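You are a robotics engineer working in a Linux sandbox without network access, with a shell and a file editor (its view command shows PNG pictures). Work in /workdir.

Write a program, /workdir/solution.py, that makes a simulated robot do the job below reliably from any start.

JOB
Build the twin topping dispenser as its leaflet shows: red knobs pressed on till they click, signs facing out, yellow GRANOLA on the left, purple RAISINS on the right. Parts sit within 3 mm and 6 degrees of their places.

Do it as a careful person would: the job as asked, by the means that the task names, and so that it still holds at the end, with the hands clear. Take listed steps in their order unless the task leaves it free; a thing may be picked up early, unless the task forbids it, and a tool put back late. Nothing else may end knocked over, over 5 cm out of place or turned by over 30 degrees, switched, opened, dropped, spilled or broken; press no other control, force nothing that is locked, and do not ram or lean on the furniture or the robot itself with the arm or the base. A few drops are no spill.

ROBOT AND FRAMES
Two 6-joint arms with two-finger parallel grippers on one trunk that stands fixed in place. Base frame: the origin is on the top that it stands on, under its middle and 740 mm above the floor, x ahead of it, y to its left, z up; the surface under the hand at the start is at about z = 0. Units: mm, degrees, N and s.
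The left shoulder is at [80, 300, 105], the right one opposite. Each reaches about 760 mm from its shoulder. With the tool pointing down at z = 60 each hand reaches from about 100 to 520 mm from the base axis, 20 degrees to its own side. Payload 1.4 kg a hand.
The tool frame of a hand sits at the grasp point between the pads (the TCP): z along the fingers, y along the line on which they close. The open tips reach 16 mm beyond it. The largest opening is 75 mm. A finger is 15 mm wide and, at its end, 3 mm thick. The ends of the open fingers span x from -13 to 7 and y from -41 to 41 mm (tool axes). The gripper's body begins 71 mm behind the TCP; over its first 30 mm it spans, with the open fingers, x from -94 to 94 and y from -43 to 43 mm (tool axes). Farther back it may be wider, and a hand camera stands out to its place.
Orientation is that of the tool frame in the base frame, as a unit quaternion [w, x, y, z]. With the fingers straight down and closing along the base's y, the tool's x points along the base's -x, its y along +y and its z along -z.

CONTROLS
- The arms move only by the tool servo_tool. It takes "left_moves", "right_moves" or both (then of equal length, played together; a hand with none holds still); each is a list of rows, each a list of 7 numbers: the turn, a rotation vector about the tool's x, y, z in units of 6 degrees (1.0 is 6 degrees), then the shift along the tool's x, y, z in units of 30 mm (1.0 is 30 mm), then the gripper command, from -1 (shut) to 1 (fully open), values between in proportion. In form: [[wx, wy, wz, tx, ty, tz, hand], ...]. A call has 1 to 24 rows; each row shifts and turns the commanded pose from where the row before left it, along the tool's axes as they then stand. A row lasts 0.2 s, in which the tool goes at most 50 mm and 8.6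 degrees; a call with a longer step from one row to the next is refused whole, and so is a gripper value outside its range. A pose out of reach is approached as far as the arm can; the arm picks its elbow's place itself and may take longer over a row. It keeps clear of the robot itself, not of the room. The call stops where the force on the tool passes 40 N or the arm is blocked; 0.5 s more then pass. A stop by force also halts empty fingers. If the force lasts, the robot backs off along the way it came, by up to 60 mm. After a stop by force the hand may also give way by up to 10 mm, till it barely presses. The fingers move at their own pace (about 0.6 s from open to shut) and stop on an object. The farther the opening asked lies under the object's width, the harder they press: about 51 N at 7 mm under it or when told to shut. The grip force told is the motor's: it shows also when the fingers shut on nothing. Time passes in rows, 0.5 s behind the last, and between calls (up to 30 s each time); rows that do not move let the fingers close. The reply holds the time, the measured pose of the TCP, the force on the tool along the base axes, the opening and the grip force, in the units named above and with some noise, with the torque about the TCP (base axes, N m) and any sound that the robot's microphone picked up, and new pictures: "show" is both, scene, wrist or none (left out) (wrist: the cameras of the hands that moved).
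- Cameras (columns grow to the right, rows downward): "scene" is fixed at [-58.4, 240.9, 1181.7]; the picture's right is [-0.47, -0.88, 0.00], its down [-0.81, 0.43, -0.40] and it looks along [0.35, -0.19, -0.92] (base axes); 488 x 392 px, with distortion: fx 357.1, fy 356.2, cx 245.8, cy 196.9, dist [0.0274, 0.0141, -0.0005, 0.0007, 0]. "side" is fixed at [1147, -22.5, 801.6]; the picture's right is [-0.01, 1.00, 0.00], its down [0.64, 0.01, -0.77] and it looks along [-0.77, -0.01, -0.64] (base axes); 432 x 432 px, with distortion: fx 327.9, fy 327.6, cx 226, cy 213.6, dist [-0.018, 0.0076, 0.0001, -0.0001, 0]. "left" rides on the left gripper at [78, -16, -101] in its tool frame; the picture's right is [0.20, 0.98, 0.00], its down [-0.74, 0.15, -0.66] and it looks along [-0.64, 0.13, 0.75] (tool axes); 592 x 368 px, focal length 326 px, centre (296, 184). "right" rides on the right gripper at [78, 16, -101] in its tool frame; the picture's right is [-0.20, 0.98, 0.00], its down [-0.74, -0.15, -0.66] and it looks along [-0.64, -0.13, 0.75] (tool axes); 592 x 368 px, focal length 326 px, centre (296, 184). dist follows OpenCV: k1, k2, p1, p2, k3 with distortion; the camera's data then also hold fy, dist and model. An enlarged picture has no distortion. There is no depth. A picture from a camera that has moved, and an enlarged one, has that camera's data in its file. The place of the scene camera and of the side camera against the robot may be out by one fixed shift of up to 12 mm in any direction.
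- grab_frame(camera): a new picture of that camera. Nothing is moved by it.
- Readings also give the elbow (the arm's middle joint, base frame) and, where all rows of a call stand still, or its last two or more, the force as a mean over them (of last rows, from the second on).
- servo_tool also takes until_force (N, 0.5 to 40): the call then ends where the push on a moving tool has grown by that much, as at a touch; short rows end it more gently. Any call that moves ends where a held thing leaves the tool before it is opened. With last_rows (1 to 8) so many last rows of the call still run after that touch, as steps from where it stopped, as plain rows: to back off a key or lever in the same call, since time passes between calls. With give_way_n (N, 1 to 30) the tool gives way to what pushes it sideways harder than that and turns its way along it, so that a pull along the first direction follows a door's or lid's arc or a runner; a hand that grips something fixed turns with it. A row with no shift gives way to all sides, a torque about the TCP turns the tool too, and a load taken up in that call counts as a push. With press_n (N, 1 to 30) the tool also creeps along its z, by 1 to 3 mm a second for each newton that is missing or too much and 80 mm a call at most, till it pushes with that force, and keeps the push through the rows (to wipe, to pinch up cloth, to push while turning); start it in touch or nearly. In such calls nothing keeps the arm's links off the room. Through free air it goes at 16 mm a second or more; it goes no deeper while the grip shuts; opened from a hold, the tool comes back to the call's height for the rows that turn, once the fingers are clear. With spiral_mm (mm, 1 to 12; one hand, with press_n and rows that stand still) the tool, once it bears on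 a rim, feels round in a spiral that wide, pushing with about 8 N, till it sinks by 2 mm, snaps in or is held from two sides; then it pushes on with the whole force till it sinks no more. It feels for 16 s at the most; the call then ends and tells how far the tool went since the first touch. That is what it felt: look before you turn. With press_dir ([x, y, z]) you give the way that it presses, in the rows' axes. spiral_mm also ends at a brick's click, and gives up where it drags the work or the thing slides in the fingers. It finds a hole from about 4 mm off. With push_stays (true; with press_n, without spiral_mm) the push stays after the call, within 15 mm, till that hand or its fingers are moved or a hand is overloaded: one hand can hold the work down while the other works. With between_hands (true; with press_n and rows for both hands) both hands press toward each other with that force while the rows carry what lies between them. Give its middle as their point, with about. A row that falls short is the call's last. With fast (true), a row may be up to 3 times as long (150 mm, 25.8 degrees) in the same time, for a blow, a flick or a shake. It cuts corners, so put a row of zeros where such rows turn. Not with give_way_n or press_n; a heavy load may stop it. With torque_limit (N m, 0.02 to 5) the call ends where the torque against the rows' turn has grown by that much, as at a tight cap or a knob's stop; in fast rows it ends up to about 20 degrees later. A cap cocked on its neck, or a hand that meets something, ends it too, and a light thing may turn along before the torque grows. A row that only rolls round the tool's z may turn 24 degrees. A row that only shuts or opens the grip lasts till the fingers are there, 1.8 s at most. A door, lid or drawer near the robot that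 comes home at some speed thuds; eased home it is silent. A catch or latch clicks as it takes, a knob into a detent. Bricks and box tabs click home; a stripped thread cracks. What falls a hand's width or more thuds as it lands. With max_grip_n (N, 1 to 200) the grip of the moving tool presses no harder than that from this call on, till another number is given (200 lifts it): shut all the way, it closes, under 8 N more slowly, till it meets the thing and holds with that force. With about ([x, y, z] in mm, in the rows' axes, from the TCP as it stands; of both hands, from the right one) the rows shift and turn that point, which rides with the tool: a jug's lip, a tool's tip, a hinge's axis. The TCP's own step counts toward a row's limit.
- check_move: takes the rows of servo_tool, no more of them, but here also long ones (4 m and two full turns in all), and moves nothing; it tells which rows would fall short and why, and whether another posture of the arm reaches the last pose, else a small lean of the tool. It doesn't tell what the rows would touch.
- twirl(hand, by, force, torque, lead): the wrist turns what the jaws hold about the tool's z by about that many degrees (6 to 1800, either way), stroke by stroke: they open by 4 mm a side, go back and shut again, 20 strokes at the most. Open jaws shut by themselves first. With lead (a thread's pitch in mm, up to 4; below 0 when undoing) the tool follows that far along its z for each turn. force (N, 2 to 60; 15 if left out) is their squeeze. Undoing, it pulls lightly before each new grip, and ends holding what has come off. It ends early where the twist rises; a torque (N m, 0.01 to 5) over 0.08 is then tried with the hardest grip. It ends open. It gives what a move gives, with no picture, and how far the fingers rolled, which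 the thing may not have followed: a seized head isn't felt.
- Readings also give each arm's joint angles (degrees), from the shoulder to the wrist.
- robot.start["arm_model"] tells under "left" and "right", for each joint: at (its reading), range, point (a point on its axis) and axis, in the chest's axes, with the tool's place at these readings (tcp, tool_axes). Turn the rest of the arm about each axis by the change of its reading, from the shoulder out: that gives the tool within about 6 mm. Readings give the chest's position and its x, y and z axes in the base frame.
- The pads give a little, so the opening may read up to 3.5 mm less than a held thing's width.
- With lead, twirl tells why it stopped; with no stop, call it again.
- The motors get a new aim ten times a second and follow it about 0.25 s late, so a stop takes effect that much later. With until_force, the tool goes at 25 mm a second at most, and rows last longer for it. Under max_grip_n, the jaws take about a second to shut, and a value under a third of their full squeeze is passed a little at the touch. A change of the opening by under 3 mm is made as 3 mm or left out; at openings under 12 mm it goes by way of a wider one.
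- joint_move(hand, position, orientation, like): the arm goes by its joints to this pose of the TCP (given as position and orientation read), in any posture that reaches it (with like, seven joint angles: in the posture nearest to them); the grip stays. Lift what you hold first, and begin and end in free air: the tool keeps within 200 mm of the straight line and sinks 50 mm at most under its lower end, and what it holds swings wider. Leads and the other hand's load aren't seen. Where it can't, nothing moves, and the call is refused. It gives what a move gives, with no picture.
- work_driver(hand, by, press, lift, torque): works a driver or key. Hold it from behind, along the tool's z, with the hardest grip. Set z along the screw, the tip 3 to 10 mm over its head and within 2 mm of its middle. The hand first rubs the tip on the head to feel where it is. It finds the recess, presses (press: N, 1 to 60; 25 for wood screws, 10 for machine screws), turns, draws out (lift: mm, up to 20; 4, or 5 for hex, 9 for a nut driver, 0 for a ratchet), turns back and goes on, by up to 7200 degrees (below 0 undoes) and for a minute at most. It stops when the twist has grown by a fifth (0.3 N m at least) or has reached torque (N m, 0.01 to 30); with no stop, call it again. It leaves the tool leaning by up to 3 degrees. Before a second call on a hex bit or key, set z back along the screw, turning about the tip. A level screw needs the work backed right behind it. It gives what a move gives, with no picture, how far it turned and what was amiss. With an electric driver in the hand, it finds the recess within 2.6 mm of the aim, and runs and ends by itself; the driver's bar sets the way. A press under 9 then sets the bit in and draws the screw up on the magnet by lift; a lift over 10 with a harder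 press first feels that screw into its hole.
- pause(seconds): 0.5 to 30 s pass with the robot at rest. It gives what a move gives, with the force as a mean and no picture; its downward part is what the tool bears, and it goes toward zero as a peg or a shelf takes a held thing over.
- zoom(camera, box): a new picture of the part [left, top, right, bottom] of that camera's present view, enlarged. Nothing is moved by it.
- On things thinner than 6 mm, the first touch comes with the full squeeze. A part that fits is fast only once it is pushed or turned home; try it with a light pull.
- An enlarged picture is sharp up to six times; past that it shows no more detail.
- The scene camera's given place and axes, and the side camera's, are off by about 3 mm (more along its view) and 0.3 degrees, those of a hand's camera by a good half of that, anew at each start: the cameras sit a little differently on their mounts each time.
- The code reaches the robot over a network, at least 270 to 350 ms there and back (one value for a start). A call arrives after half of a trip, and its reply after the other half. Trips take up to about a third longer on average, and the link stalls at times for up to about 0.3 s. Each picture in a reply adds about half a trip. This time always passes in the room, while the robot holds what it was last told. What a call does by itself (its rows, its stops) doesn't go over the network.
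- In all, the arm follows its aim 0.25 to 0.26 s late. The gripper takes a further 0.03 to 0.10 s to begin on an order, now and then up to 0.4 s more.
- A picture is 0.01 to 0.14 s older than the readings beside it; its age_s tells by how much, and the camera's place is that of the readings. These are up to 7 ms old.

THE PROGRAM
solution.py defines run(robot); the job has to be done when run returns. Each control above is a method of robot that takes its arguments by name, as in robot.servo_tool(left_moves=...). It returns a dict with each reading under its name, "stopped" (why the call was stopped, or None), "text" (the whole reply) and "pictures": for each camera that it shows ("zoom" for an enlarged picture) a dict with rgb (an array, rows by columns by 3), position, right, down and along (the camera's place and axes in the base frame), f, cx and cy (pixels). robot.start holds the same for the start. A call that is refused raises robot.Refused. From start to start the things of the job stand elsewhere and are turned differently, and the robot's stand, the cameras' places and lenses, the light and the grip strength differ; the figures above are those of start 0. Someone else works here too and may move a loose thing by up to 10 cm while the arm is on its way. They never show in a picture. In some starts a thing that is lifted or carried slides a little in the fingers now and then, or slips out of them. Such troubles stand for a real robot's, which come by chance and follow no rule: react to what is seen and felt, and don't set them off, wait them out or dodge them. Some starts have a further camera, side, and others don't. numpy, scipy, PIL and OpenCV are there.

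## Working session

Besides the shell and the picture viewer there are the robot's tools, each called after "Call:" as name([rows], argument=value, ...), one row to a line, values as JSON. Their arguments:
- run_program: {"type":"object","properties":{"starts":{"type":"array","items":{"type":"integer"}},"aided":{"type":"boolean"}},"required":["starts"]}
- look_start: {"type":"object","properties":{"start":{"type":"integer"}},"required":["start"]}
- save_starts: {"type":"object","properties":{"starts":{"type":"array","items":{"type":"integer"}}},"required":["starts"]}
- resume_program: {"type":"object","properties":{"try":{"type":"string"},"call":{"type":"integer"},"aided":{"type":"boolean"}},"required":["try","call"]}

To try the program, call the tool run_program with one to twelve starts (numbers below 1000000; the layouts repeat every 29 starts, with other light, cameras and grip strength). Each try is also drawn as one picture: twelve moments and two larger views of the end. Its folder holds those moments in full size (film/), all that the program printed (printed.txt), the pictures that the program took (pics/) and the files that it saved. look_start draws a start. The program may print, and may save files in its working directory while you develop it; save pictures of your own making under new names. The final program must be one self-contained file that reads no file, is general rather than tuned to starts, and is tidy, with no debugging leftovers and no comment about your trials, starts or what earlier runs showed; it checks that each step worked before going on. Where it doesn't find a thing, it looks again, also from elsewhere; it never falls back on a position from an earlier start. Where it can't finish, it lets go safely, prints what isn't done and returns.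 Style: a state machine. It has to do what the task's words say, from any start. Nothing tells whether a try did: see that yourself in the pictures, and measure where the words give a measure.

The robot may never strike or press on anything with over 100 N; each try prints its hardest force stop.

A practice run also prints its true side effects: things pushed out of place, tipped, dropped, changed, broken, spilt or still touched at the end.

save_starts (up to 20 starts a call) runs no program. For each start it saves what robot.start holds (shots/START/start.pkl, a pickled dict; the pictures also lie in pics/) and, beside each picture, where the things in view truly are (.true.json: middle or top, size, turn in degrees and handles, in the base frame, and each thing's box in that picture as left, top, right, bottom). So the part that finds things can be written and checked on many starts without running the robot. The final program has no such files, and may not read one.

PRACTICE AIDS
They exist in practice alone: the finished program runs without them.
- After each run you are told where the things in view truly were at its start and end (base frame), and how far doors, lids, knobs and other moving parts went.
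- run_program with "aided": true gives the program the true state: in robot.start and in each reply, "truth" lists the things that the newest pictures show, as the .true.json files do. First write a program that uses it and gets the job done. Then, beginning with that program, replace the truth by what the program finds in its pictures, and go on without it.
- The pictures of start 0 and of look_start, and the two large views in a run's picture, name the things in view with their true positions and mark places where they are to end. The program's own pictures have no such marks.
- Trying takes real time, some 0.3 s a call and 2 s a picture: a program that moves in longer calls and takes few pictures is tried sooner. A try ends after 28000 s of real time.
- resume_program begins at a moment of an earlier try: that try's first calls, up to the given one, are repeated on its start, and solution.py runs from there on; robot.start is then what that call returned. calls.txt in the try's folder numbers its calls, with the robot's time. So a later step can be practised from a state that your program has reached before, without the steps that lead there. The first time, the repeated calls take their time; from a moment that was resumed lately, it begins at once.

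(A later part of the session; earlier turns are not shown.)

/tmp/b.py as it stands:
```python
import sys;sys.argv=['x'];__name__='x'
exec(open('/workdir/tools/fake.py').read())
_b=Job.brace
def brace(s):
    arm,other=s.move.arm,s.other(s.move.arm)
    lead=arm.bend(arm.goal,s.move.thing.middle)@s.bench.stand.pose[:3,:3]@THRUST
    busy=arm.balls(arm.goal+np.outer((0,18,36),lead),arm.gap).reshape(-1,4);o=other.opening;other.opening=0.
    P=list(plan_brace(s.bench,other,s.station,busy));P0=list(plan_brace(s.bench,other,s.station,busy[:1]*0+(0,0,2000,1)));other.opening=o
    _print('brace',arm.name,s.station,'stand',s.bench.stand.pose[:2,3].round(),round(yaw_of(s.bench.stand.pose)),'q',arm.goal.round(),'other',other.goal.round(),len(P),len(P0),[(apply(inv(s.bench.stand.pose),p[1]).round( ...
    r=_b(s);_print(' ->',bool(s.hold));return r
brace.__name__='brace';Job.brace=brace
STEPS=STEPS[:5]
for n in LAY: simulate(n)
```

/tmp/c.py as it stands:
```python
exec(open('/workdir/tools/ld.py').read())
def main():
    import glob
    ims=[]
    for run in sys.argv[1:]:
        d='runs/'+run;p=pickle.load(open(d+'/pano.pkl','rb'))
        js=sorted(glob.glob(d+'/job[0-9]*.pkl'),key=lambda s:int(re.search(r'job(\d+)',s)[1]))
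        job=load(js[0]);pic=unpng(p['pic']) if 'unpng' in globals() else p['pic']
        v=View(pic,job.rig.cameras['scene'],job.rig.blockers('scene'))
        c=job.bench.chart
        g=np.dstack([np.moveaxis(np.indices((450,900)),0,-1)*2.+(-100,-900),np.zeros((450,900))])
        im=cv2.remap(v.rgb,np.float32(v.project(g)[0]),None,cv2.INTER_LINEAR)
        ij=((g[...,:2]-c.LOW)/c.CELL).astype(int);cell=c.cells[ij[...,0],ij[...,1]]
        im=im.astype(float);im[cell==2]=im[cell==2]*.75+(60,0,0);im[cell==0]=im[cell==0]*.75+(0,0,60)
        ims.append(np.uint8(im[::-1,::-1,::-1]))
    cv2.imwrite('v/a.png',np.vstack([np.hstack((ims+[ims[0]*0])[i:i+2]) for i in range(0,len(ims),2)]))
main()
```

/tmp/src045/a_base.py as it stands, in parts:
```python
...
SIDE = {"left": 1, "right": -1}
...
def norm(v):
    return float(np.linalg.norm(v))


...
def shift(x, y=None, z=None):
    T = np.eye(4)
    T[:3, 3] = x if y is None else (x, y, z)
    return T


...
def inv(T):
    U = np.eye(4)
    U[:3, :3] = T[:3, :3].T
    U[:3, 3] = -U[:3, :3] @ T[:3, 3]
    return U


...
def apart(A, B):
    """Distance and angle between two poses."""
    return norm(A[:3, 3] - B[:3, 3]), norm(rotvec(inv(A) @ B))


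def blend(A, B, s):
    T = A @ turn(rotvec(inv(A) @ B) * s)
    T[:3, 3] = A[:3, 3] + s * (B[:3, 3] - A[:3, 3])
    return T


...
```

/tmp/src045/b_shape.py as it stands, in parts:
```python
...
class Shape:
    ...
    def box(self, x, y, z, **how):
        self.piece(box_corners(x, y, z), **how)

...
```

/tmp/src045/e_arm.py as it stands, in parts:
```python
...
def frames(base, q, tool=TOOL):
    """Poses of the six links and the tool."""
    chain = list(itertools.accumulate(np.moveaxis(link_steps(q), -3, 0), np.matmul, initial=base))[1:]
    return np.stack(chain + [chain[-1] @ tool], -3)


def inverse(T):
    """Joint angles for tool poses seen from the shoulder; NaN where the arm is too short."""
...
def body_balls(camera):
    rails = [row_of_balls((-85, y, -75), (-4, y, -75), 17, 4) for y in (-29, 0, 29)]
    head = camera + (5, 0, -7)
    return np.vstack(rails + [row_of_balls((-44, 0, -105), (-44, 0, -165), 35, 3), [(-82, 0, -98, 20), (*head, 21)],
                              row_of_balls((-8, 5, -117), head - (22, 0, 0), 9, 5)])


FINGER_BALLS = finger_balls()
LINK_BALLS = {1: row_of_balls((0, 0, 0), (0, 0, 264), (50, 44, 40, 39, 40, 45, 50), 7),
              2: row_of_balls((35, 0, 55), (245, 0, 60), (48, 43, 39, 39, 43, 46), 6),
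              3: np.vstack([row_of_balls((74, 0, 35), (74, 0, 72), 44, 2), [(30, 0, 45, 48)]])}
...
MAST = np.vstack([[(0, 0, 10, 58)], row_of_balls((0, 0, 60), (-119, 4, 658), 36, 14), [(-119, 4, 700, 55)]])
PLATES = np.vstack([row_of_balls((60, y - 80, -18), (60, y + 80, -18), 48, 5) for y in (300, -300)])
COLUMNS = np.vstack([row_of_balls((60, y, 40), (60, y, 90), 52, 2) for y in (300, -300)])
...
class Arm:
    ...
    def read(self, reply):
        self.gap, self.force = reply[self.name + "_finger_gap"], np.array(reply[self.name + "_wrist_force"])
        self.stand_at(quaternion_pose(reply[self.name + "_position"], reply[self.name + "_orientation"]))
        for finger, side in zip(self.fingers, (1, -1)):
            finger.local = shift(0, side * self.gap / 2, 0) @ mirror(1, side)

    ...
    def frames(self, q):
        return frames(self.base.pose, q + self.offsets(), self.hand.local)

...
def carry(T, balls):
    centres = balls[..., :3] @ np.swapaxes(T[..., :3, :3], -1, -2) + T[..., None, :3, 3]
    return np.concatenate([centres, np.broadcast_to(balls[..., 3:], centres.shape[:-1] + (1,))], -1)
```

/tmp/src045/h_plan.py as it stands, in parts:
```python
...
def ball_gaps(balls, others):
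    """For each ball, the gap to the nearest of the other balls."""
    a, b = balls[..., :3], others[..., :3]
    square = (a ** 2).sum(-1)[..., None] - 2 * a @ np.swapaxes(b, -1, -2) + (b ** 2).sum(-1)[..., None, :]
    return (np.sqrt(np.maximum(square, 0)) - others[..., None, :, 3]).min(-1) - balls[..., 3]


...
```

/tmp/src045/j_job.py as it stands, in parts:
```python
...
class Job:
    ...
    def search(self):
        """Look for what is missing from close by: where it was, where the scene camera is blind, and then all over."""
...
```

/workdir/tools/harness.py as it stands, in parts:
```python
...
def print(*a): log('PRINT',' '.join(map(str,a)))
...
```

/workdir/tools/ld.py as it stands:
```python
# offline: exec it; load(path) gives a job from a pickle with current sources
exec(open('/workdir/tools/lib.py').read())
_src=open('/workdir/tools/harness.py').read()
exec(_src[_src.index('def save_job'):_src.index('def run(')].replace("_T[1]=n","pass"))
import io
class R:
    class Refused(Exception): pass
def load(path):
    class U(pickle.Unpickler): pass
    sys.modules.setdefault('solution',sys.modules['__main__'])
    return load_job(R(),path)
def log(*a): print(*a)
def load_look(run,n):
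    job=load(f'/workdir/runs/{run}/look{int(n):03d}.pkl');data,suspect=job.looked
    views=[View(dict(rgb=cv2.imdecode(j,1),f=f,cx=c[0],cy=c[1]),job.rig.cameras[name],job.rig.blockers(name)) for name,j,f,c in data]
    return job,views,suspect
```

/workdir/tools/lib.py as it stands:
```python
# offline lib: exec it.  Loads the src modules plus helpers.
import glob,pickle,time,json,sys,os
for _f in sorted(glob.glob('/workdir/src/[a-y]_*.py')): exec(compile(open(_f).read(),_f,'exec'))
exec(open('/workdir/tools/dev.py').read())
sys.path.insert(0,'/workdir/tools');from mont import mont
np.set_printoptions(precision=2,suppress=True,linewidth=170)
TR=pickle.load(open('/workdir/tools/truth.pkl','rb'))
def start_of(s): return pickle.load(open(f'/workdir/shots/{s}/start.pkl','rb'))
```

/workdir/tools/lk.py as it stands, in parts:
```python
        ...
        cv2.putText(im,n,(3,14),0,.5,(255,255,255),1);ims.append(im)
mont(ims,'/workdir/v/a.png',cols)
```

```bash
cd /workdir; cat > tools/bd.py <<'E'
exec(open('/workdir/tools/lib.py').read())
import re,glob,pickle,collections
D=[]
for f in sorted(glob.glob('/workdir/runs/046_*/body.pkl')):
    for name,way,op,text,oq in pickle.load(open(f,'rb')):
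        m=re.search(r"fall short: row ([\d, ]+)\((.*)",text)
        rows=[int(r) for r in m[1].split(',')] if m else []
        D.append(dict(s=f[-12:-9],arm=name,way=way,op=op,rows=rows,why=m[2] if m else '',text=text,oq=oq))
def balls_of(name,q,op):
    F=frames(shift(60,300*SIDE[name],105),q)
    finger=FINGER_BALLS+(0,op/2,0,0)
    hand=np.vstack([finger,finger*(1,-1,1,1),body_balls(np.array([78,-16*SIDE[name],-101.]))])
    return np.concatenate([carry(F[...,k,:,:],b) for k,b in [(6,hand),*LINK_BALLS.items()]],-2)
E
python - <<'E'
exec(open('/workdir/tools/bd.py').read())
print(collections.Counter((d['s'],re.sub(r'[-\d.]+','#',d['why'])[:130]) for d in D).most_common(20))
nf=2*len(FINGER_BALLS)
G=dict(fing=slice(0,nf),rail=slice(nf,nf+12),body=slice(nf+12,nf+16),cam=slice(nf+16,nf+22),up=slice(nf+22,nf+29),fore=slice(nf+29,nf+35),wr=slice(nf+35,None))
res=collections.defaultdict(list)
for d in D:
    if d['rows'] and 'body' not in d['why'][:60]: continue
    k=d['rows'][0]-1 if d['rows'] else len(d['way'])-1
    b=balls_of(d['arm'],d['way'][k],d['op']);s=SIDE[d['arm']]
    O=dict(foot=MAST[:1],pole=MAST[1:],plate=PLATES,colown=COLUMNS[COLUMNS[:,1]*s>0],coloth=COLUMNS[COLUMNS[:,1]*s<0],upper=b[G['up']])
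    g={(a,o):ball_gaps(b[G[a]],O[o]).min() for a in G for o in O if not(a=='up' and o not in('pole',)) and not(a in('fore',) and o=='upper')}
    key=min(g,key=g.get);res[key].append((g[key],bool(d['rows'])))
edges=[-99,-15,-5,5,15,25,35,50,99]
print(edges)
for key,v in sorted(res.items(),key=lambda kv:kv[0][::-1]):
    v=np.array(v,float);print('%-18s'%str(key).replace("'",''),*['%3d/%-3d'%(v[(v[:,0]>=a)&(v[:,0]<b),1].sum(),((v[:,0]>=a)&(v[:,0]<b)).sum()) for a,b in zip(edges,edges[1:])])
E
```

```text
[(('123', ''), 607), (('121', ''), 585), (('100', ''), 568), (('100', "row #: the arm would meet the robot's body; short by # mm and # degrees; no clear posture reaches the last pose from here; it does"), 259), (('123', "row #: the arm would meet the robot's body; short by # mm and # degrees; no clear posture reaches the last pose from here; it does"), 235), (('121', "row #: the arm would meet the robot's body; short by # mm and # degrees; no clear posture reaches the last pose from here; it does"), 229), (('121', "row #: the arm would meet the robot's body; short by # mm and # degrees; no clear posture reaches the last pose from here)"), 171), (('100', "row #: the arm would meet the robot's body; short by # mm and # degrees; no clear posture reaches the last pose from here)"), 152), (('123', "row #: the arm would meet the robot's body; short by # mm and # degrees; no clear posture reaches the last pose from here)"), 135), (('100', "row #: the arm would meet the robot's body; short by # mm and # degrees; another posture of the arm reaches the last pose)"), 120), (('123', "row #: the arm would meet the robot's body; short by # mm and # degrees; another posture of the arm reaches the last pose)"), 120), (('121', "row #: the arm would meet the robot's body; short by # mm and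 # degrees; another posture of the arm reaches the last pose)"), 109), (('121', 'row #: joint # at its end (# is at the shoulder); short by # mm and # degrees; no clear posture reaches the last pose from here; i'), 5), (('100', 'row #: joint # at its end (# is at the shoulder); short by # mm and # degrees; no clear posture reaches the last pose from here; i'), 1), (('121', 'row #: the arm would meet the other arm; short by # mm and # degrees; no clear posture reaches the last pose from here)'), 1), (('123', 'row #: joint #, # at its end (# is at the shoulder); short by # mm and # degrees; no clear posture reaches the last pose from here'), 1), (('123', 'row #: the arm would meet the other arm; short by # mm and # degrees; no clear posture reaches the last pose from here)'), 1), (('123', 'row #: joint # at its end (# is at the shoulder); short by # mm and # degrees; no clear posture reaches the last pose from here)'), 1)]
[-99, -15, -5, 5, 15, 25, 35, 50, 99]
(body, coloth)       0/0     0/0     0/0     0/0     0/1     0/0     0/0     0/0  
(cam, coloth)        0/0     0/1     0/2     0/3     0/2     0/2     0/4     0/6  
(fing, coloth)       0/0     3/6     6/15    6/15    7/28    3/17    0/15    0/22 
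(rail, coloth)       0/0     1/2     4/5     1/3     1/4     0/4     0/5     0/4  
(wr, coloth)         0/0     0/0     2/2     0/0     0/4     0/3     0/2     0/2  
(cam, colown)        0/0     0/0     1/1     1/2     0/1     0/1     0/0     0/0  
(fing, colown)       0/0     0/0     2/4     0/0     0/2     0/1     0/0     0/0  
(fore, colown)       0/0     0/0     0/0     0/1     0/3     0/0     0/3     0/1  
(rail, colown)       0/0     0/0     0/1     0/0     0/0     0/0     0/0     0/0  
(cam, foot)          0/0     1/1     4/5     1/8     0/2     0/4     0/3     0/7  
(fing, foot)         0/0     3/3    12/14    7/18    2/12    0/9     0/14    0/9  
(fore, foot)         0/0     0/0     0/0     0/0     0/0     0/0     0/1     0/0  
(rail, foot)         0/0     0/0     1/1     0/1     0/2     0/0     0/0     0/4  
(wr, foot)           0/0     0/0     0/2     0/0     0/1     0/0     0/0     0/0  
(body, plate)        0/0     0/0     0/0     0/0     0/1     0/0     0/0     0/0  
(cam, plate)         0/0     0/0     2/2     6/6     8/14    1/7     0/6     0/7  
(fing, plate)        0/0     6/7    15/20   26/33   41/61   26/42    6/42    0/65 
(rail, plate)        0/0     0/0     0/0     0/1     0/0     1/1     1/5     0/2  
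(body, pole)        11/13    1/3     1/5     1/2     0/2     0/0     0/0     0/0  
(cam, pole)        115/119  14/32   10/39    3/30    4/40    1/15    1/16    1/31 
(fing, pole)       180/180  30/35   20/31   18/37    6/23    0/5     1/16    2/8  
(fore, pole)        13/26    2/11   13/33    8/28    0/7     1/12    0/13    0/4  
(rail, pole)       181/181  18/19   16/27   15/27    4/21    2/8     3/11    4/17 
(up, pole)           0/0     0/2     0/1     0/1     0/2     0/1     0/2     0/0  
(wr, pole)          83/91    9/17    1/14    5/17    2/8     2/8     3/9     8/12 
(body, upper)        0/0     2/3     5/13    2/10    1/12    2/5     0/4     0/6  
(cam, upper)         6/6   108/131  45/122   6/97    3/109   2/49    0/76    0/81 
(fing, upper)        5/5    48/48   99/120  53/86   17/63    2/33    0/39    0/33 
(rail, upper)        0/0    10/10   16/22   44/57   28/42    5/18    0/15    0/20 
```

```bash
cd /workdir; cat >> tools/bd.py <<'E'
nf=2*len(FINGER_BALLS)
G=dict(fing=slice(0,nf),rail=slice(nf,nf+12),body=slice(nf+12,nf+16),cam=slice(nf+16,nf+22),up=slice(nf+22,nf+29),fore=slice(nf+29,nf+35),wr=slice(nf+35,None))
S=[]
for d in D:
    if d['rows'] and 'body' not in d['why'][:60]: continue
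    k=d['rows'][0]-1 if d['rows'] else len(d['way'])
    sh=re.search(r'short by ([\d.]+) mm and ([\d.]+)',d['why'])
    for j,bad in ((k,1),(k-1,0)):
        if 0<=j<len(d['way']): S.append(dict(d,q=d['way'][j],bad=bad,short=float(sh[1]) if bad else 0,prev=d['way'][max(j-1,0)],b=balls_of(d['arm'],d['way'][j],d['op'])*(1,SIDE[d['arm']],1,1)))
E
python - <<'E'
exec(open('/workdir/tools/bd.py').read())
n=0
for s in S:
    if not s['bad']: continue
    b=s['b'];O=dict(foot=MAST[:1],pole=MAST[1:],plate=PLATES,col=COLUMNS,upper=b[G['up']])
    g={(a,o):ball_gaps(b[G[a]],O[o]).min() for a in G for o in O if not(a=='up' and o not in('pole',)) and not(a in('fore',) and o=='upper')}
    key=min(g,key=g.get)
    if g[key]>25 and key[1]=='pole':
        n+=1;print(s['s'],s['arm'][0],s['q'].round(),key,round(g[key]),s['short'],'tip',b[1,:3].round(),'wr',b[-1,:3].round(),'elb',b[G['up']][-1,:3].round(),'cam',b[nf+16,:3].round())
E
```

```text
100 l [-135.  -10.   85.   60.    0.   15.] ('wr', 'pole') 28 181.0 tip [-159.   24.  282.] wr [-114.  123.  497.] elb [ 78. 318. 365.] cam [-67. 145. 303.]
100 l [-139.  -10.   85.   60.    0.   26.] ('fing', 'pole') 44 213.0 tip [-177.   24.  291.] wr [-128.  138.  497.] elb [ 80. 317. 365.] cam [-67. 137. 307.]
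100 r [141. -10.  85.  60.  -0.  -9.] ('wr', 'pole') 58 213.0 tip [-216.   98.  273.] wr [-132.  142.  497.] elb [ 80. 316. 365.] cam [-90. 170. 302.]
100 r [146. -10.  85.  60.   0.  11.] ('wr', 'pole') 86 258.0 tip [-258.  145.  282.] wr [-147.  162.  497.] elb [ 81. 314. 365.] cam [-131.  221.  307.]
100 r [143. -10.  85.  60.  -0. -52.] ('cam', 'pole') 35 203.0 tip [-202.   81.  273.] wr [-139.  151.  497.] elb [ 81. 316. 365.] cam [-65.  93. 329.]
100 r [145. -10.  85.  60. -14. -39.] ('rail', 'pole') 54 226.0 tip [-182.   55.  285.] wr [-144.  158.  497.] elb [ 81. 315. 365.] cam [-57. 121. 329.]
100 r [141. -10.  85.  60.   6.   6.] ('wr', 'pole') 59 241.0 tip [-228.  109.  279.] wr [-132.  143.  497.] elb [ 80. 316. 365.] cam [-116.  202.  307.]
121 l [-141.  -10.   85.   60.   -0.   24.] ('fing', 'pole') 51 220.0 tip [-183.   31.  290.] wr [-132.  142.  497.] elb [ 80. 316. 365.] cam [-72. 142. 306.]
121 l [-143.  -10.   85.   60.   21.   31.] ('rail', 'pole') 38 201.0 tip [-154.   24.  301.] wr [-139.  152.  497.] elb [ 81. 315. 365.] cam [-52. 131. 325.]
121 l [-135.  -10.   85.   60.   -2.  -15.] ('wr', 'pole') 30 204.0 tip [-175.   53.  272.] wr [-115.  124.  497.] elb [ 78. 318. 365.] cam [-120.  192.  310.]
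121 l [-144.  -10.   85.   60.    9.  -71.] ('rail', 'pole') 56 239.0 tip [-215.   99.  269.] wr [-141.  154.  497.] elb [ 81. 315. 365.] cam [-237.  225.  361.]
121 l [-136.  -10.   85.   60.   -0.  -76.] ('rail', 'pole') 32 205.0 tip [-226.   78.  291.] wr [-118.  127.  497.] elb [ 79. 318. 365.] cam [-228.  198.  382.]
121 l [-140.  -10.   85.   60.   -3.   10.] ('wr', 'pole') 57 223.0 tip [-188.   48.  279.] wr [-132.  142.  497.] elb [ 80. 316. 365.] cam [-92. 172. 302.]
121 r [135. -10.  85.  60.   0.   0.] ('wr', 'pole') 31 190.0 tip [-203.   76.  276.] wr [-116.  125.  497.] elb [ 78. 318. 365.] cam [-92. 171. 303.]
121 r [140. -10.  85.  60. -22.  -4.] ('rail', 'pole') 36 165.0 tip [-162.   40.  282.] wr [-131.  142.  497.] elb [ 80. 316. 365.] cam [-83. 163. 303.]
121 r [ 90.  48.  47.  83.   9. -75.] ('fore', 'pole') 33 6.0 tip [  70. -151.   56.] wr [  59. -213.  286.] elb [ 60.  82. 280.] cam [ 167. -123.  163.]
121 r [138. -10.  85.  60.  26.  17.] ('wr', 'pole') 46 277.0 tip [-266.  177.  314.] wr [-125.  135.  497.] elb [ 79. 317. 365.] cam [-127.  231.  331.]
121 r [143. -10.  85.  60.  -0.  23.] ('wr', 'pole') 70 246.0 tip [-236.  111.  282.] wr [-138.  150.  497.] elb [ 81. 316. 365.] cam [-147.  224.  314.]
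121 r [144. -10.  85.  60.  -1.  84.] ('rail', 'pole') 72 246.0 tip [-280.  102.  321.] wr [-140.  153.  497.] elb [ 81. 315. 365.] cam [-250.  229.  392.]
123 l [-140.  -10.   85.   60.   -2.  -50.] ('rail', 'pole') 56 242.0 tip [-217.  101.  273.] wr [-131.  142.  497.] elb [ 80. 316. 365.] cam [-192.  234.  347.]
123 l [-144.  -10.   85.   60.   11.    8.] ('fing', 'pole') 65 207.0 tip [-174.   44.  285.] wr [-140.  153.  497.] elb [ 81. 315. 365.] cam [-92. 173. 303.]
123 l [-145.  -10.   85.   60.    7.  -10.] ('wr', 'pole') 82 231.0 tip [-206.   83.  276.] wr [-144.  159.  497.] elb [ 81. 315. 365.] cam [-126.  208.  303.]
123 l [-147.  -10.   85.   60.    2.   47.] ('cam', 'pole') 56 267.0 tip [-219.   55.  301.] wr [-149.  166.  497.] elb [ 82. 314. 365.] cam [-78. 112. 325.]
123 l [-138.  -10.   85.   60.   -7.   27.] ('wr', 'pole') 46 218.0 tip [-197.   58.  281.] wr [-125.  135.  497.] elb [ 79. 317. 365.] cam [-70. 135. 304.]
123 l [-137.  -10.   85.   60.   -0.  -47.] ('rail', 'pole') 32 216.0 tip [-209.   78.  279.] wr [-120.  129.  497.] elb [ 79. 318. 365.] cam [-182.  213.  339.]
123 r [139. -10.  85.  60.   9. -26.] ('wr', 'pole') 48 221.0 tip [-210.   88.  276.] wr [-127.  136.  497.] elb [ 79. 317. 365.] cam [-74. 138. 303.]
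123 r [140. -10.  85.  60. -17.  24.] ('rail', 'pole') 34 186.0 tip [-195.   58.  281.] wr [-132.  142.  497.] elb [ 80. 316. 365.] cam [-141.  194.  303.]
123 r [136. -10.  85.  60.  21.  68.] ('wr', 'pole') 34 252.0 tip [-284.  128.  344.] wr [-118.  127.  497.] elb [ 79. 318. 365.] cam [-201.  236.  404.]
```

```bash
cd /workdir; cat >> tools/bd.py <<'E'
B=[]
for s in S:
    sh=shift(60,300*SIDE[s['arm']],105)
    if s['bad']:
        A,Bq=frames(sh,s['prev'])[6],frames(sh,s['q'])[6];L=apart(A,Bq)[0]
        if s['short']>min(L,40): continue
        s['T']=blend(A,Bq,1-s['short']/L);s['qb']=inverse(inv(sh)@s['T'])
        if np.isnan(s['qb']).any(): continue
    else: s['qb']=s['q'];s['T']=frames(sh,s['q'])[6]
    B.append(s)
E
python - <<'E'
exec(open('/workdir/tools/bd.py').read())
for OP in (None,75,0):
  res=collections.defaultdict(list)
  for s in B:
    if not s['bad']: continue
    b=balls_of(s['arm'],s['qb'],s['op'] if OP is None else OP);O=dict(foot=MAST[:1],pole=MAST[1:],plate=PLATES,col=COLUMNS,upper=b[G['up']])
    g={(a,o):ball_gaps(b[G[a]],O[o]).min() for a in G for o in O if not(a=='up' and o not in('pole',)) and not(a in('fore',) and o=='upper')}
    key=min(g,key=g.get);res[key].append((g[key],s['op'],int(s['s']),SIDE[s['arm']]))
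  print('OP',OP)
  for key,v in sorted(res.items(),key=lambda kv:kv[0][::-1]):
    v=np.array(v)
    if len(v)>8 and (OP is None or key[0]=='fing'): print('%-18s'%str(key).replace("'",''),len(v),np.percentile(v[:,0],[5,25,50,75,95]).round(),'op',[np.median(v[v[:,1]==o,0]).round() for o in(20,50,75)],'st',[np.median(v[v[:,2]==o,0]).round() for o in(100,121,123)],'side',[np.median(v[v[:,3]==o,0]).round() for o in(1,-1)])
E
```

```text
OP None
(fing, col)        24 [ 0.  6. 13. 26. 31.] op [np.float64(13.0), np.float64(24.0), np.float64(8.0)] st [np.float64(13.0), np.float64(25.0), np.float64(8.0)] side [np.float64(10.0), np.float64(19.0)]
(fing, foot)       11 [ 3.  4.  9. 13. 19.] op [np.float64(nan), np.float64(13.0), np.float64(8.0)] st [np.float64(11.0), np.float64(8.0), np.float64(11.0)] side [np.float64(10.0), np.float64(5.0)]
(cam, plate)       9 [ 8. 18. 24. 29. 29.] op [np.float64(28.0), np.float64(20.0), np.float64(24.0)] st [np.float64(18.0), np.float64(26.0), np.float64(28.0)] side [np.float64(28.0), np.float64(19.0)]
(fing, plate)      87 [ 7. 16. 27. 33. 41.] op [np.float64(35.0), np.float64(27.0), np.float64(17.0)] st [np.float64(29.0), np.float64(22.0), np.float64(28.0)] side [np.float64(26.0), np.float64(27.0)]
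(cam, pole)        95 [-41. -32. -26. -17.   0.] op [np.float64(-26.0), np.float64(-19.0), np.float64(-27.0)] st [np.float64(-27.0), np.float64(-23.0), np.float64(-26.0)] side [np.float64(-26.0), np.float64(-26.0)]
(fing, pole)       136 [-36. -26. -16.  -4.  13.] op [np.float64(-13.0), np.float64(-16.0), np.float64(-21.0)] st [np.float64(-17.0), np.float64(-16.0), np.float64(-16.0)] side [np.float64(-16.0), np.float64(-16.0)]
(fore, pole)       24 [-25. -19.  -4.  11.  15.] op [np.float64(1.0), np.float64(-4.0), np.float64(-7.0)] st [np.float64(-2.0), np.float64(-16.0), np.float64(10.0)] side [np.float64(-12.0), np.float64(9.0)]
(rail, pole)       101 [-44. -38. -29.  -5.  17.] op [np.float64(-14.0), np.float64(-34.0), np.float64(-36.0)] st [np.float64(-21.0), np.float64(-37.0), np.float64(-27.0)] side [np.float64(-29.0), np.float64(-29.0)]
(wr, pole)         27 [-55. -42. -30. -17.   1.] op [np.float64(-26.0), np.float64(-24.0), np.float64(-35.0)] st [np.float64(-42.0), np.float64(-18.0), np.float64(-37.0)] side [np.float64(-31.0), np.float64(-24.0)]
(body, upper)      10 [-5.  9. 11. 20. 30.] op [np.float64(10.0), np.float64(-1.0), np.float64(14.0)] st [np.float64(16.0), np.float64(13.0), np.float64(11.0)] side [np.float64(17.0), np.float64(9.0)]
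(cam, upper)       145 [-9. -6. -3.  2. 14.] op [np.float64(-0.0), np.float64(-4.0), np.float64(-3.0)] st [np.float64(-2.0), np.float64(-3.0), np.float64(-2.0)] side [np.float64(-4.0), np.float64(-2.0)]
(fing, upper)      164 [-2.  1.  9. 16. 25.] op [np.float64(23.0), np.float64(13.0), np.float64(2.0)] st [np.float64(7.0), np.float64(9.0), np.float64(10.0)] side [np.float64(8.0), np.float64(9.0)]
(rail, upper)      79 [-5. 16. 19. 22. 31.] op [np.float64(20.0), np.float64(8.0), np.float64(-7.0)] st [np.float64(19.0), np.float64(20.0), np.float64(18.0)] side [np.float64(18.0), np.float64(19.0)]
OP 75
(fing, col)        27 [-2.  6. 13. 25. 34.] op [np.float64(17.0), np.float64(13.0), np.float64(8.0)] st [np.float64(19.0), np.float64(13.0), np.float64(9.0)] side [np.float64(11.0), np.float64(13.0)]
(fing, foot)       15 [ 2.  4.  8.  9. 11.] op [np.float64(7.0), np.float64(8.0), np.float64(8.0)] st [np.float64(8.0), np.float64(7.0), np.float64(1.0)] side [np.float64(8.0), np.float64(8.0)]
(fing, plate)      80 [ 7. 13. 20. 27. 36.] op [np.float64(22.0), np.float64(21.0), np.float64(17.0)] st [np.float64(18.0), np.float64(18.0), np.float64(26.0)] side [np.float64(17.0), np.float64(21.0)]
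(fing, pole)       175 [-37. -30. -19.  -9.   5.] op [np.float64(-16.0), np.float64(-20.0), np.float64(-21.0)] st [np.float64(-20.0), np.float64(-16.0), np.float64(-18.0)] side [np.float64(-19.0), np.float64(-19.0)]
(fing, upper)      247 [-3.  0.  2.  7. 22.] op [np.float64(2.0), np.float64(2.0), np.float64(2.0)] st [np.float64(2.0), np.float64(2.0), np.float64(2.0)] side [np.float64(2.0), np.float64(3.0)]
OP 0
(fing, col)        11 [ 3. 13. 20. 30. 39.] op [np.float64(13.0), np.float64(18.0), np.float64(21.0)] st [np.float64(15.0), np.float64(13.0), np.float64(20.0)] side [np.float64(14.0), np.float64(24.0)]
(fing, plate)      54 [13. 29. 36. 42. 48.] op [np.float64(38.0), np.float64(36.0), np.float64(35.0)] st [np.float64(33.0), np.float64(37.0), np.float64(37.0)] side [np.float64(33.0), np.float64(36.0)]
(fing, pole)       74 [-39. -24. -14.  -1.  22.] op [np.float64(-10.0), np.float64(-16.0), np.float64(-15.0)] st [np.float64(-14.0), np.float64(-16.0), np.float64(-11.0)] side [np.float64(-15.0), np.float64(-12.0)]
(fing, upper)      25 [-6. 23. 28. 31. 34.] op [np.float64(30.0), np.float64(27.0), np.float64(23.0)] st [np.float64(27.0), np.float64(28.0), np.float64(29.0)] side [np.float64(27.0), np.float64(29.0)]
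numpy/_core/fromnumeric.py:3860: RuntimeWarning: Mean of empty slice.
  return _methods._mean(a, axis=axis, dtype=dtype,
numpy/_core/_methods.py:144: RuntimeWarning: invalid value encountered in scalar divide
  ret = ret.dtype.type(ret / rcount)
```

```bash
cd /workdir; cat > /tmp/a.py <<'E'
exec(open('/workdir/tools/bd.py').read())
from scipy.optimize import least_squares
np.set_printoptions(suppress=True,linewidth=160)
BB=np.array([balls_of(s['arm'],s['qb'],75) for s in B]);bad=np.array([s['bad'] for s in B])>0;st=np.array([int(s['s']) for s in B]);side=np.array([SIDE[s['arm']] for s in B])
# pole occupancy: plot free space of finger/rail balls per height slab
img=[]
for sid in (100,121,123):
  row=[]
  for z in (15,40,70,110,160,220,300,400):
    im=np.full((300,300,3),255,np.uint8)
    b=BB[st==sid][:,:nf+12].reshape(-1,4);b=b[(np.abs(b[:,2]-z)<b[:,3]+2)&(np.abs(b[:,1])<170)]
    for x,y,zz,r in b: cv2.circle(im,(int(150-y),int(110-x)),int(np.sqrt(max(r*r-(zz-z)**2,1))),(200,160,120),-1)
    for x,y,zz,r in MAST:
        if abs(zz-z)<r: cv2.circle(im,(int(150-y),int(110-x)),int(np.sqrt(r*r-(zz-z)**2)),(0,0,255),1)
    cv2.putText(im,'%d z%d'%(sid,z),(2,295),0,.5,(0,0,0));row.append(im)
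  img.append(np.hstack(row))
cv2.imwrite('/workdir/v/a.png',cv2.resize(np.vstack(img),None,fx=.7,fy=.7,interpolation=cv2.INTER_AREA))
row=[]
for z in (5,15,25,35,50,70,100,130):
    im=np.full((400,330,3),255,np.uint8)
    b=BB[:,:nf+12].reshape(-1,4).copy();b[:,1]=np.abs(b[:,1]);b=b[(np.abs(b[:,2]-z)<b[:,3]+2)]
    for x,y,zz,r in b: cv2.circle(im,(int(165+(x-60)),int(200-(y-300))),int(np.sqrt(max(r*r-(zz-z)**2,1))),(200,160,120),-1)
    for x,y,zz,r in np.vstack([PLATES,COLUMNS]):
        if abs(zz-z)<r: cv2.circle(im,(int(165+(x-60)),int(200-(y-300))),int(np.sqrt(r*r-(zz-z)**2)),(0,0,255),1)
    cv2.putText(im,'z%d'%(z),(2,395),0,.5,(0,0,0));row.append(im)
cv2.imwrite('/workdir/v/b.png',np.vstack([np.hstack(row[:4]),np.hstack(row[4:])]))
E
python /tmp/a.py
```

```text
(no output)
```

View /workdir/v/a.png

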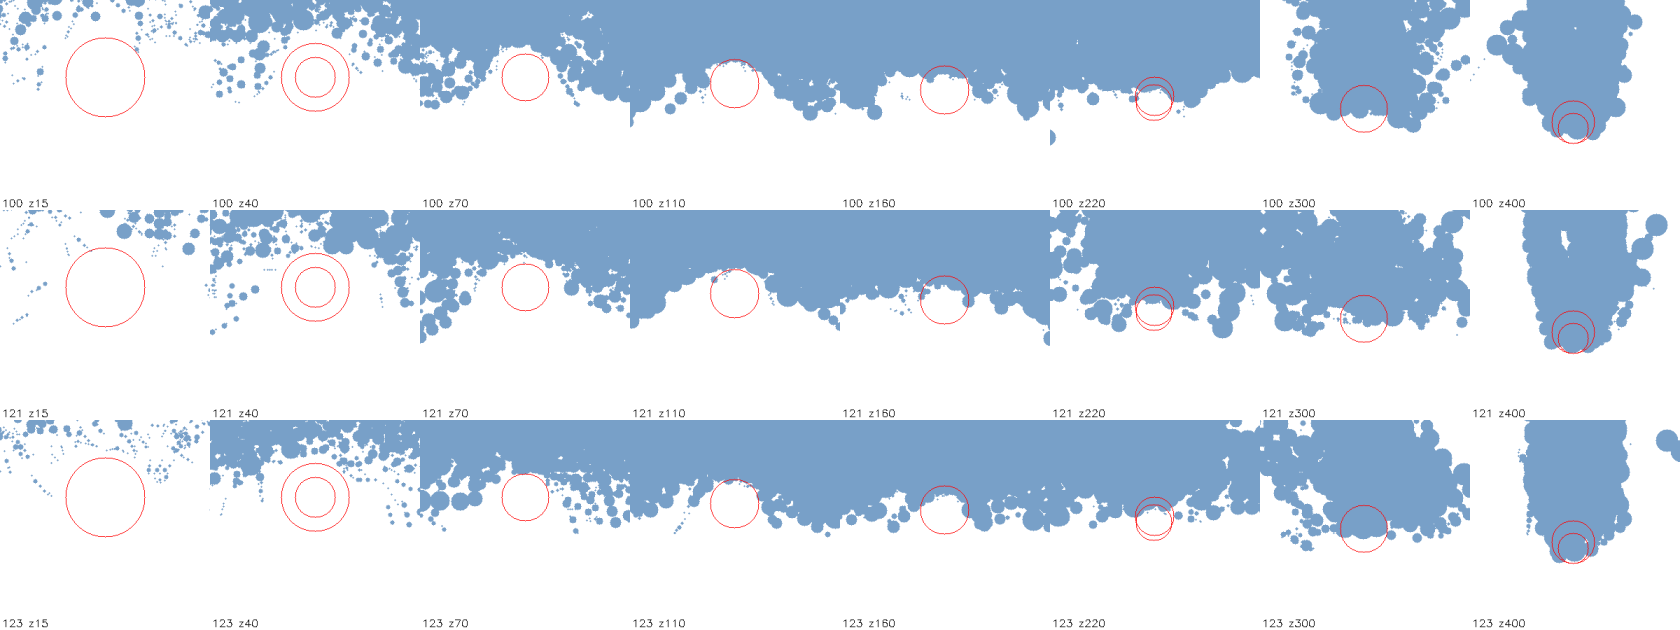

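View /workdir/v/b.png

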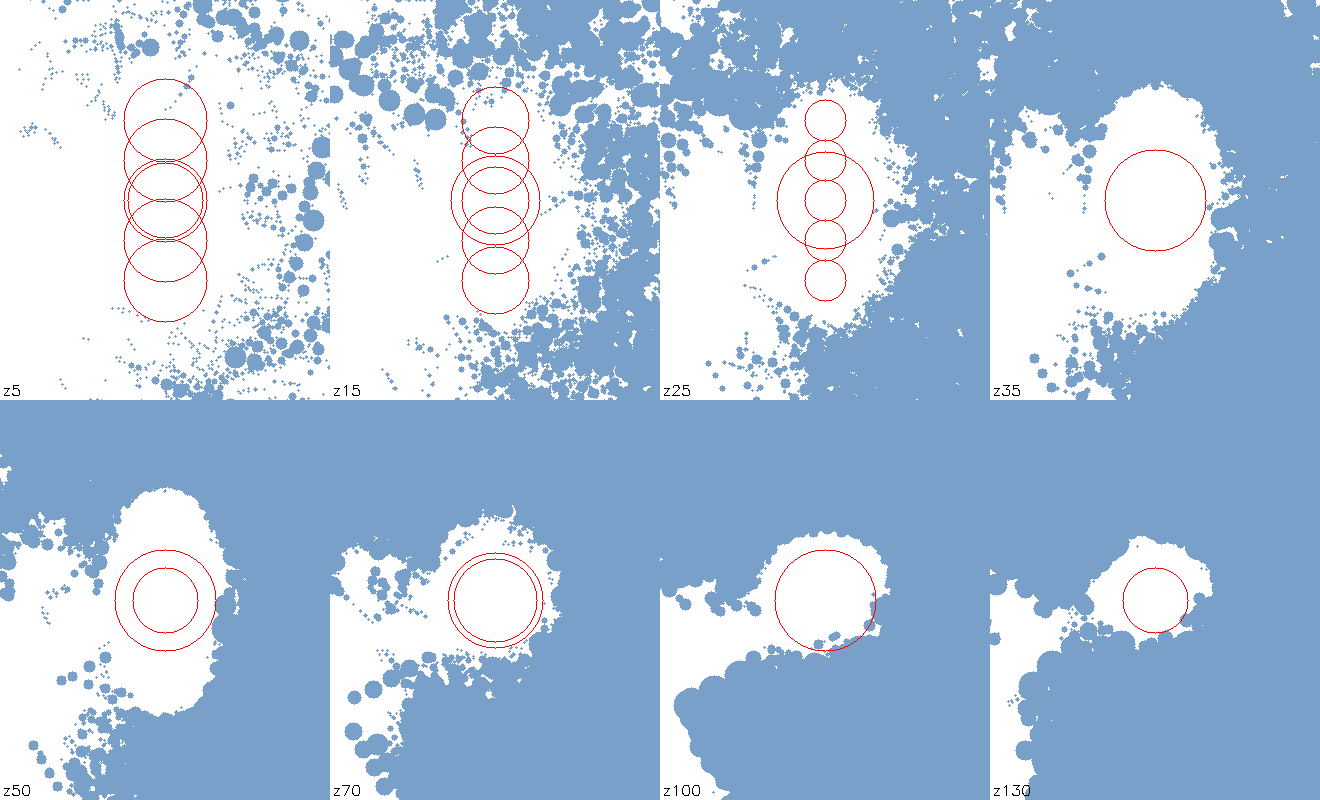

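```bash
cd /workdir; cat > /tmp/a.py <<'E'
exec(open('/workdir/tools/bd.py').read())
from scipy.optimize import least_squares
np.set_printoptions(suppress=True,linewidth=160)
BB=np.array([balls_of(s['arm'],s['qb'],75) for s in B]);bad=np.array([s['bad'] for s in B])>0;st=np.array([int(s['s']) for s in B]);side=np.array([SIDE[s['arm']] for s in B])
def seg(p,a,b):
    a,b=np.asarray(a,float),np.asarray(b,float);d=b-a;t=(((p-a)*d).sum(-1)/((d*d).sum(-1)+1e-9)).clip(0,1);return np.linalg.norm(p-a-t[...,None]*d,axis=-1)
P0=dict(bz=25,bh=65,br=58,bx=60,cz=100,cr=60,fx=0,fz0=10,fz1=40,fr=60,p0x=0,p1x=-200,pr=30,up=0,rail=0,body=0,cam=0,fore=0,wr=0,tip=0,root=0)
names=list(P0);H=slice(0,nf+22)
fz=np.r_[FINGER_BALLS[:,2],FINGER_BALLS[:,2]]
UP=ball_gaps(BB,BB[:,G['up']]);UP[:,nf+22:]=999
def gaps(x):
    p=dict(zip(names,x));c=BB[...,:3].copy();r=BB[...,3].copy();m=np.zeros(BB.shape[1])
    for k in('rail','body','cam','fore','wr'): m[G[k]]=p[k]
    m[:nf]=p['tip']*(fz>0)+p['root']*(fz<-30)
    r=r+m;a=c.copy();a[...,1]=np.abs(a[...,1])
    g=dict(base=seg(a,(p['bx'],300-p['bh'],p['bz']),(p['bx'],300+p['bh'],p['bz']))-p['br']-r,col=seg(a,(60,300,60),(60,300,p['cz']))-p['cr']-r,
      foot=seg(c,(p['fx'],0,p['fz0']),(p['fx'],0,p['fz1']))-p['fr']-r,pole=seg(c,(p['p0x'],0,60),(p['p1x'],0,660))-p['pr']-r,upper=UP-m-p['up'])
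    for k in('base','col'): g[k][:,nf+22:nf+35]=999
    return g
def res(x):
    g=np.min([v.min(1) for v in gaps(x).values()],0);return np.r_[np.where(bad,g,np.minimum(g,0)),.02*(x-list(P0.values()))]
x=least_squares(res,np.array(list(P0.values()),float),loss='soft_l1',f_scale=3,max_nfev=25,diff_step=None,x_scale=10).x
print(dict(zip(names,x.round(1).tolist())))
g=gaps(x);out=collections.defaultdict(list)
for i in np.flatnonzero(bad):
    d={(a,o):g[o][i,G[a]].min() for a in G for o in g};k=min(d,key=d.get);out[k].append((d[k],st[i],side[i]))
for k,v in sorted(out.items(),key=lambda kv:kv[0][::-1]):
    v=np.array(v)
    print('%-18s'%str(k).replace("'",''),len(v),np.percentile(v[:,0],[5,25,50,75,95]).round(),[float(np.median(v[v[:,1]==o,0]).round()) for o in(100,121,123) if (v[:,1]==o).any()],[float(np.median(v[v[:,2]==o,0]).round()) for o in(1,-1) if (v[:,2]==o).any()])
gm=np.min([v.min(1) for v in g.values()],0);print('ok but <0',[(gm[~bad]<t).sum() for t in(0,-3,-6,-10)],(~bad).sum())
E
python /tmp/a.py
```

```text
{'bz': 30.0, 'bh': 80.2, 'br': 37.2, 'bx': 64.8, 'cz': 90.2, 'cr': 32.6, 'fx': 4.2, 'fz0': 10.0, 'fz1': 66.0, 'fr': 37.8, 'p0x': 15.6, 'p1x': -199.0, 'pr': 17.5, 'up': -2.2, 'rail': -5.7, 'body': -1.8, 'cam': -3.7, 'fore': 5.4, 'wr': -10.6, 'tip': 0.7, 'root': 3.2}
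(body, base)       1 [8. 8. 8. 8. 8.] [8.0] [8.0]
(cam, base)        17 [-6. -2.  3.  6.  8.] [5.0, 3.0, 0.0] [2.0, 4.0]
(fing, base)       229 [-6. -2.  2.  4.  9.] [2.0, 1.0, 2.0] [2.0, 1.0]
(rail, base)       1 [-2. -2. -2. -2. -2.] [-2.0] [-2.0]
(cam, foot)        11 [-3.  0.  2.  5. 12.] [1.0, 3.0, 3.0] [3.0, 0.0]
(fing, foot)       63 [-6. -1.  1.  5. 11.] [1.0, 1.0, 0.0] [1.0, 1.0]
(fore, foot)       1 [3. 3. 3. 3. 3.] [3.0] [3.0]
(rail, foot)       1 [-1. -1. -1. -1. -1.] [-1.0] [-1.0]
(wr, foot)         1 [0. 0. 0. 0. 0.] [0.0] [0.0]
(body, pole)       2 [3. 3. 4. 4. 4.] [4.0, 3.0] [3.0, 4.0]
(cam, pole)        80 [-3. -1. -0.  2.  4.] [-0.0, -0.0, 0.0] [0.0, -1.0]
(fing, pole)       184 [-4. -1.  1.  1.  3.] [1.0, 1.0, 1.0] [1.0, 1.0]
(fore, pole)       5 [-3. -0.  0.  1.  2.] [-0.0, 1.0] [0.0]
(rail, pole)       19 [-3. -0.  1.  2.  5.] [1.0, 2.0, 1.0] [2.0, 0.0]
(wr, pole)         6 [-1. -0.  1.  1.  2.] [1.0, -0.0, 1.0] [1.0, 2.0]
(body, upper)      2 [-4. -4. -4. -4. -4.] [-4.0] [-4.0]
(cam, upper)       103 [-4. -0.  1.  5.  8.] [2.0, 1.0, 1.0] [1.0, 2.0]
(fing, upper)      198 [-3. -1.  1.  2.  5.] [1.0, 1.0, 0.0] [0.0, 1.0]
ok but <0 [np.int64(281), np.int64(90), np.int64(29), np.int64(6)] 3290
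```

```bash
cd /workdir; python - <<'E'
s=open('/tmp/a.py').read()
s=s.replace("P0=dict(bz=25,bh=65,br=58,bx=60,cz=100,cr=60,fx=0,fz0=10,fz1=40,fr=60,p0x=0,p1x=-200,pr=30,","P0=dict(bz=30,bh=80,br=35,bx=60,cx=60,cz0=20,cz=60,cr=50,fx=0,fz0=10,fz1=66,fr=36,gx=0,gz=20,gh=10,gr=42,p0x=15,p1x=-200,pr=18,")
s=s.replace("seg(a,(60,300,60),(60,300,p['cz']))","seg(a,(p['cx'],300,p['cz0']),(p['cx'],300,p['cz']))").replace("      foot=","      foot2=seg(c,(p['gx'],-p['gh'],p['gz']),(p['gx'],p['gh'],p['gz']))-p['gr']-r,foot=")
s+='''
for o in('base','col','foot','foot2'):
  pts=[]
  for i in np.flatnonzero(bad):
    if g[o][i].min()==gm[i]: j=g[o][i].argmin();pts.append((*BB[i,j,:3],gm[i],j%len(FINGER_BALLS) if j<nf else j))
  pts=np.array(pts);print(o,pts[np.argsort(pts[:,3])][np.r_[0:5,-6:0]].round().astype(int).tolist())
'''
open('/tmp/b.py','w').write(s)
E
python /tmp/b.py
```

```text
{'bz': 31.0, 'bh': 82.2, 'br': 34.9, 'bx': 65.6, 'cx': 50.1, 'cz0': 37.0, 'cz': 37.0, 'cr': 60.4, 'fx': -0.3, 'fz0': 10.0, 'fz1': 77.1, 'fr': 34.2, 'gx': 16.2, 'gz': 25.8, 'gh': 9.4, 'gr': 38.1, 'p0x': 15.0, 'p1x': -198.7, 'pr': 17.4, 'up': -2.4, 'rail': -5.0, 'body': -1.9, 'cam': -3.5, 'fore': 5.9, 'wr': -10.4, 'tip': 1.1, 'root': 3.4}
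(body, base)       1 [9. 9. 9. 9. 9.] [9.0] [9.0]
(cam, base)        17 [-5. -1.  4.  7. 10.] [6.0, 3.0, 0.0] [2.0, 5.0]
(fing, base)       218 [-6. -2.  1.  4.  9.] [3.0, 1.0, 1.0] [2.0, 1.0]
(rail, base)       1 [-2. -2. -2. -2. -2.] [-2.0] [-2.0]
(fing, col)        9 [ 0.  1.  2.  4. 10.] [2.0, 3.0] [2.0, 4.0]
(cam, foot)        8 [-4. -1. -0.  1.  3.] [1.0, -0.0, -3.0] [1.0, -1.0]
(fing, foot)       47 [-3. -0.  1.  2.  4.] [1.0, 1.0, 0.0] [1.0, 1.0]
(fore, foot)       1 [4. 4. 4. 4. 4.] [4.0] [4.0]
(rail, foot)       1 [4. 4. 4. 4. 4.] [4.0] [4.0]
(wr, foot)         1 [-1. -1. -1. -1. -1.] [-1.0] [-1.0]
(cam, foot2)       4 [-1.  0.  1.  3.  4.] [3.0, 1.0] [2.0, 1.0]
(fing, foot2)      23 [-3. -0.  1.  3.  5.] [2.0, 2.0, -1.0] [1.0, 2.0]
(rail, foot2)      1 [4. 4. 4. 4. 4.] [4.0] [4.0]
(body, pole)       1 [4. 4. 4. 4. 4.] [4.0] [4.0]
(cam, pole)        79 [-3. -1.  0.  2.  4.] [0.0, -0.0, 1.0] [1.0, -1.0]
(fing, pole)       177 [-5. -1.  1.  1.  3.] [1.0, 1.0, 1.0] [1.0, 1.0]
(fore, pole)       5 [-3. -0.  0.  1.  2.] [-0.0, 1.0] [0.0]
(rail, pole)       19 [-3. -1.  0.  2.  5.] [0.0, 1.0, 0.0] [1.0, -0.0]
(wr, pole)         6 [-1.  0.  1.  1.  2.] [1.0, -0.0, 1.0] [1.0, 2.0]
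(body, upper)      2 [-4. -4. -4. -3. -3.] [-4.0] [-4.0]
(cam, upper)       103 [-4. -0.  1.  5.  9.] [2.0, 1.0, 1.0] [1.0, 2.0]
(fing, upper)      200 [-3. -1.  1.  2.  5.] [1.0, 1.0, 0.0] [0.0, 1.0]
ok but <0 [np.int64(278), np.int64(87), np.int64(24), np.int64(3)] 3290
base [[93, 412, 40, -9, 26], [44, 370, 70, -8, 78], [73, 220, 60, -8, 2], [71, -218, 73, -8, 27], [49, 406, 21, -7, 2], [24, -410, 67, 10, 78], [23, 402, 47, 10, 9], [20, -402, 37, 11, 8], [118, -203, 59, 11, 26], [27, 200, 58, 12, 2], [14, -394, 31, 13, 8]]
col [[-11, 323, 39, 0, 14], [31, -247, 67, 0, 2], [4, 257, 53, 1, 2], [92, -260, 68, 2, 2], [29, -243, 61, 2, 2], [92, -260, 68, 2, 2], [29, -243, 61, 2, 2], [127, -282, 32, 3, 26], [102, 256, 79, 4, 26], [26, -243, 67, 6, 0], [12, 242, 67, 12, 0]]
foot [[14, 41, 94, -5, 78], [28, -1, 108, -4, 18], [28, 2, 95, -4, 2], [28, -7, 96, -4, 9], [28, 8, 95, -3, 2], [67, 42, 119, 4, 96], [34, -7, 118, 4, 30], [47, -25, 94, 4, 78], [30, -36, 104, 4, 26], [41, 27, 102, 5, 30], [29, 43, 97, 6, 28]]
foot2 [[45, -17, 65, -4, 26], [44, 14, 52, -3, 2], [40, -13, 57, -2, 2], [48, -34, 32, -1, 8], [69, -22, 27, -1, 78], [52, -10, 53, 4, 2], [59, 9, 59, 4, 66], [70, 2, 54, 5, 78], [54, 9, 51, 5, 2], [27, -48, 50, 6, 2], [31, 46, 51, 6, 2]]
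```

```bash
cd /workdir; python - <<'E'
s=open('/tmp/b.py').read()
a=s.index('P0=dict');b=s.index('p0x=15')
s=s[:a]+"def box(p,c,h):\n    d=np.abs(p-c)-h;return np.linalg.norm(np.maximum(d,0),axis=-1)+np.minimum(d.max(-1),0)\nP0=dict(bx=60,hx=36,hy=100,hz=60,br=8,fx=0,gx=30,gy=30,gz=80,fr=8,cr=55,cz=40,"+s[b:]
a=s.index('    g=dict(base');b=s.index('pole=seg')
s=s[:a]+"    g=dict(base=box(a,(p['bx'],300,0),(p['hx'],p['hy'],p['hz']))-p['br']-r,col=np.linalg.norm(a-(60,300,p['cz']),axis=-1)-p['cr']-r,foot=box(c,(p['fx'],0,0),(p['gx'],p['gy'],p['gz']))-p['fr']-r,"+s[b:]
s=s.replace("('base','col','foot','foot2')","('base','foot')")
open('/tmp/c.py','w').write(s)
E
python /tmp/c.py
```

```text
{'bx': 62.0, 'hx': 48.8, 'hy': 121.1, 'hz': 74.2, 'br': -17.9, 'fx': -6.1, 'gx': 23.9, 'gy': 8.5, 'gz': 73.5, 'fr': 21.8, 'cr': 46.6, 'cz': 48.3, 'p0x': 14.5, 'p1x': -199.4, 'pr': 17.9, 'up': -2.2, 'rail': -5.0, 'body': -1.6, 'cam': -3.8, 'fore': 5.5, 'wr': -10.2, 'tip': 2.0, 'root': 2.9}
(body, base)       2 [1. 2. 4. 5. 6.] [0.0, 7.0] [4.0]
(cam, base)        17 [-4. -1.  0.  3.  7.] [1.0, 1.0, -1.0] [0.0, 1.0]
(fing, base)       241 [-4. -1.  1.  3.  8.] [2.0, 1.0, 1.0] [1.0, 1.0]
(rail, base)       1 [1. 1. 1. 1. 1.] [1.0] [1.0]
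(fing, col)        1 [4. 4. 4. 4. 4.] [4.0] [4.0]
(cam, foot)        10 [-2. -0.  2.  6. 14.] [0.0, 2.0, 4.0] [7.0, 1.0]
(fing, foot)       60 [-6. -2.  1.  4. 12.] [2.0, 2.0, 1.0] [2.0, 1.0]
(fore, foot)       1 [2. 2. 2. 2. 2.] [2.0] [2.0]
(rail, foot)       1 [-1. -1. -1. -1. -1.] [-1.0] [-1.0]
(wr, foot)         1 [0. 0. 0. 0. 0.] [0.0] [0.0]
(body, pole)       2 [3. 4. 4. 4. 4.] [4.0, 3.0] [3.0, 4.0]
(cam, pole)        81 [-3. -1.  0.  2.  4.] [0.0, -0.0, 1.0] [1.0, -1.0]
(fing, pole)       187 [-4. -1.  0.  2.  4.] [0.0, 0.0, 0.0] [0.0, 0.0]
(fore, pole)       4 [-3. -1.  1.  2.  3.] [0.0, 1.0] [1.0]
(rail, pole)       19 [-3. -1.  0.  2.  5.] [0.0, 1.0, 0.0] [2.0, -0.0]
(wr, pole)         6 [-1. -0.  1.  1.  2.] [1.0, -0.0, 1.0] [1.0, 1.0]
(body, upper)      2 [-4. -4. -4. -4. -4.] [-4.0] [-4.0]
(cam, upper)       99 [-4. -1.  1.  5.  8.] [2.0, 1.0, 1.0] [1.0, 2.0]
(fing, upper)      187 [-3. -1.  1.  2.  5.] [1.0, 1.0, 1.0] [1.0, 1.0]
(rail, upper)      2 [2. 2. 2. 2. 3.] [3.0, 1.0] [2.0]
ok but <0 [np.int64(286), np.int64(76), np.int64(20), np.int64(5)] 3290
base [[31, -408, 63, -6, 23], [24, -410, 67, -6, 78], [93, 412, 40, -6, 26], [99, 403, 61, -5, 19], [92, -401, 35, -5, 2], [69, -182, 66, 10, 14], [60, -182, 59, 10, 8], [52, -182, 52, 11, 2], [60, 182, 46, 11, 2], [14, 389, 64, 12, 8], [123, -215, 44, 13, 78]]
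foot [[45, -17, 65, -8, 26], [27, -25, 73, -7, 2], [39, -2, 74, -6, 8], [33, -35, 80, -6, 30], [31, 21, 83, -6, 2], [26, -46, 77, 11, 14], [47, 32, 47, 12, 2], [64, 24, 53, 12, 26], [70, 2, 54, 13, 78], [31, 46, 51, 14, 2], [69, -22, 27, 14, 78]]
```

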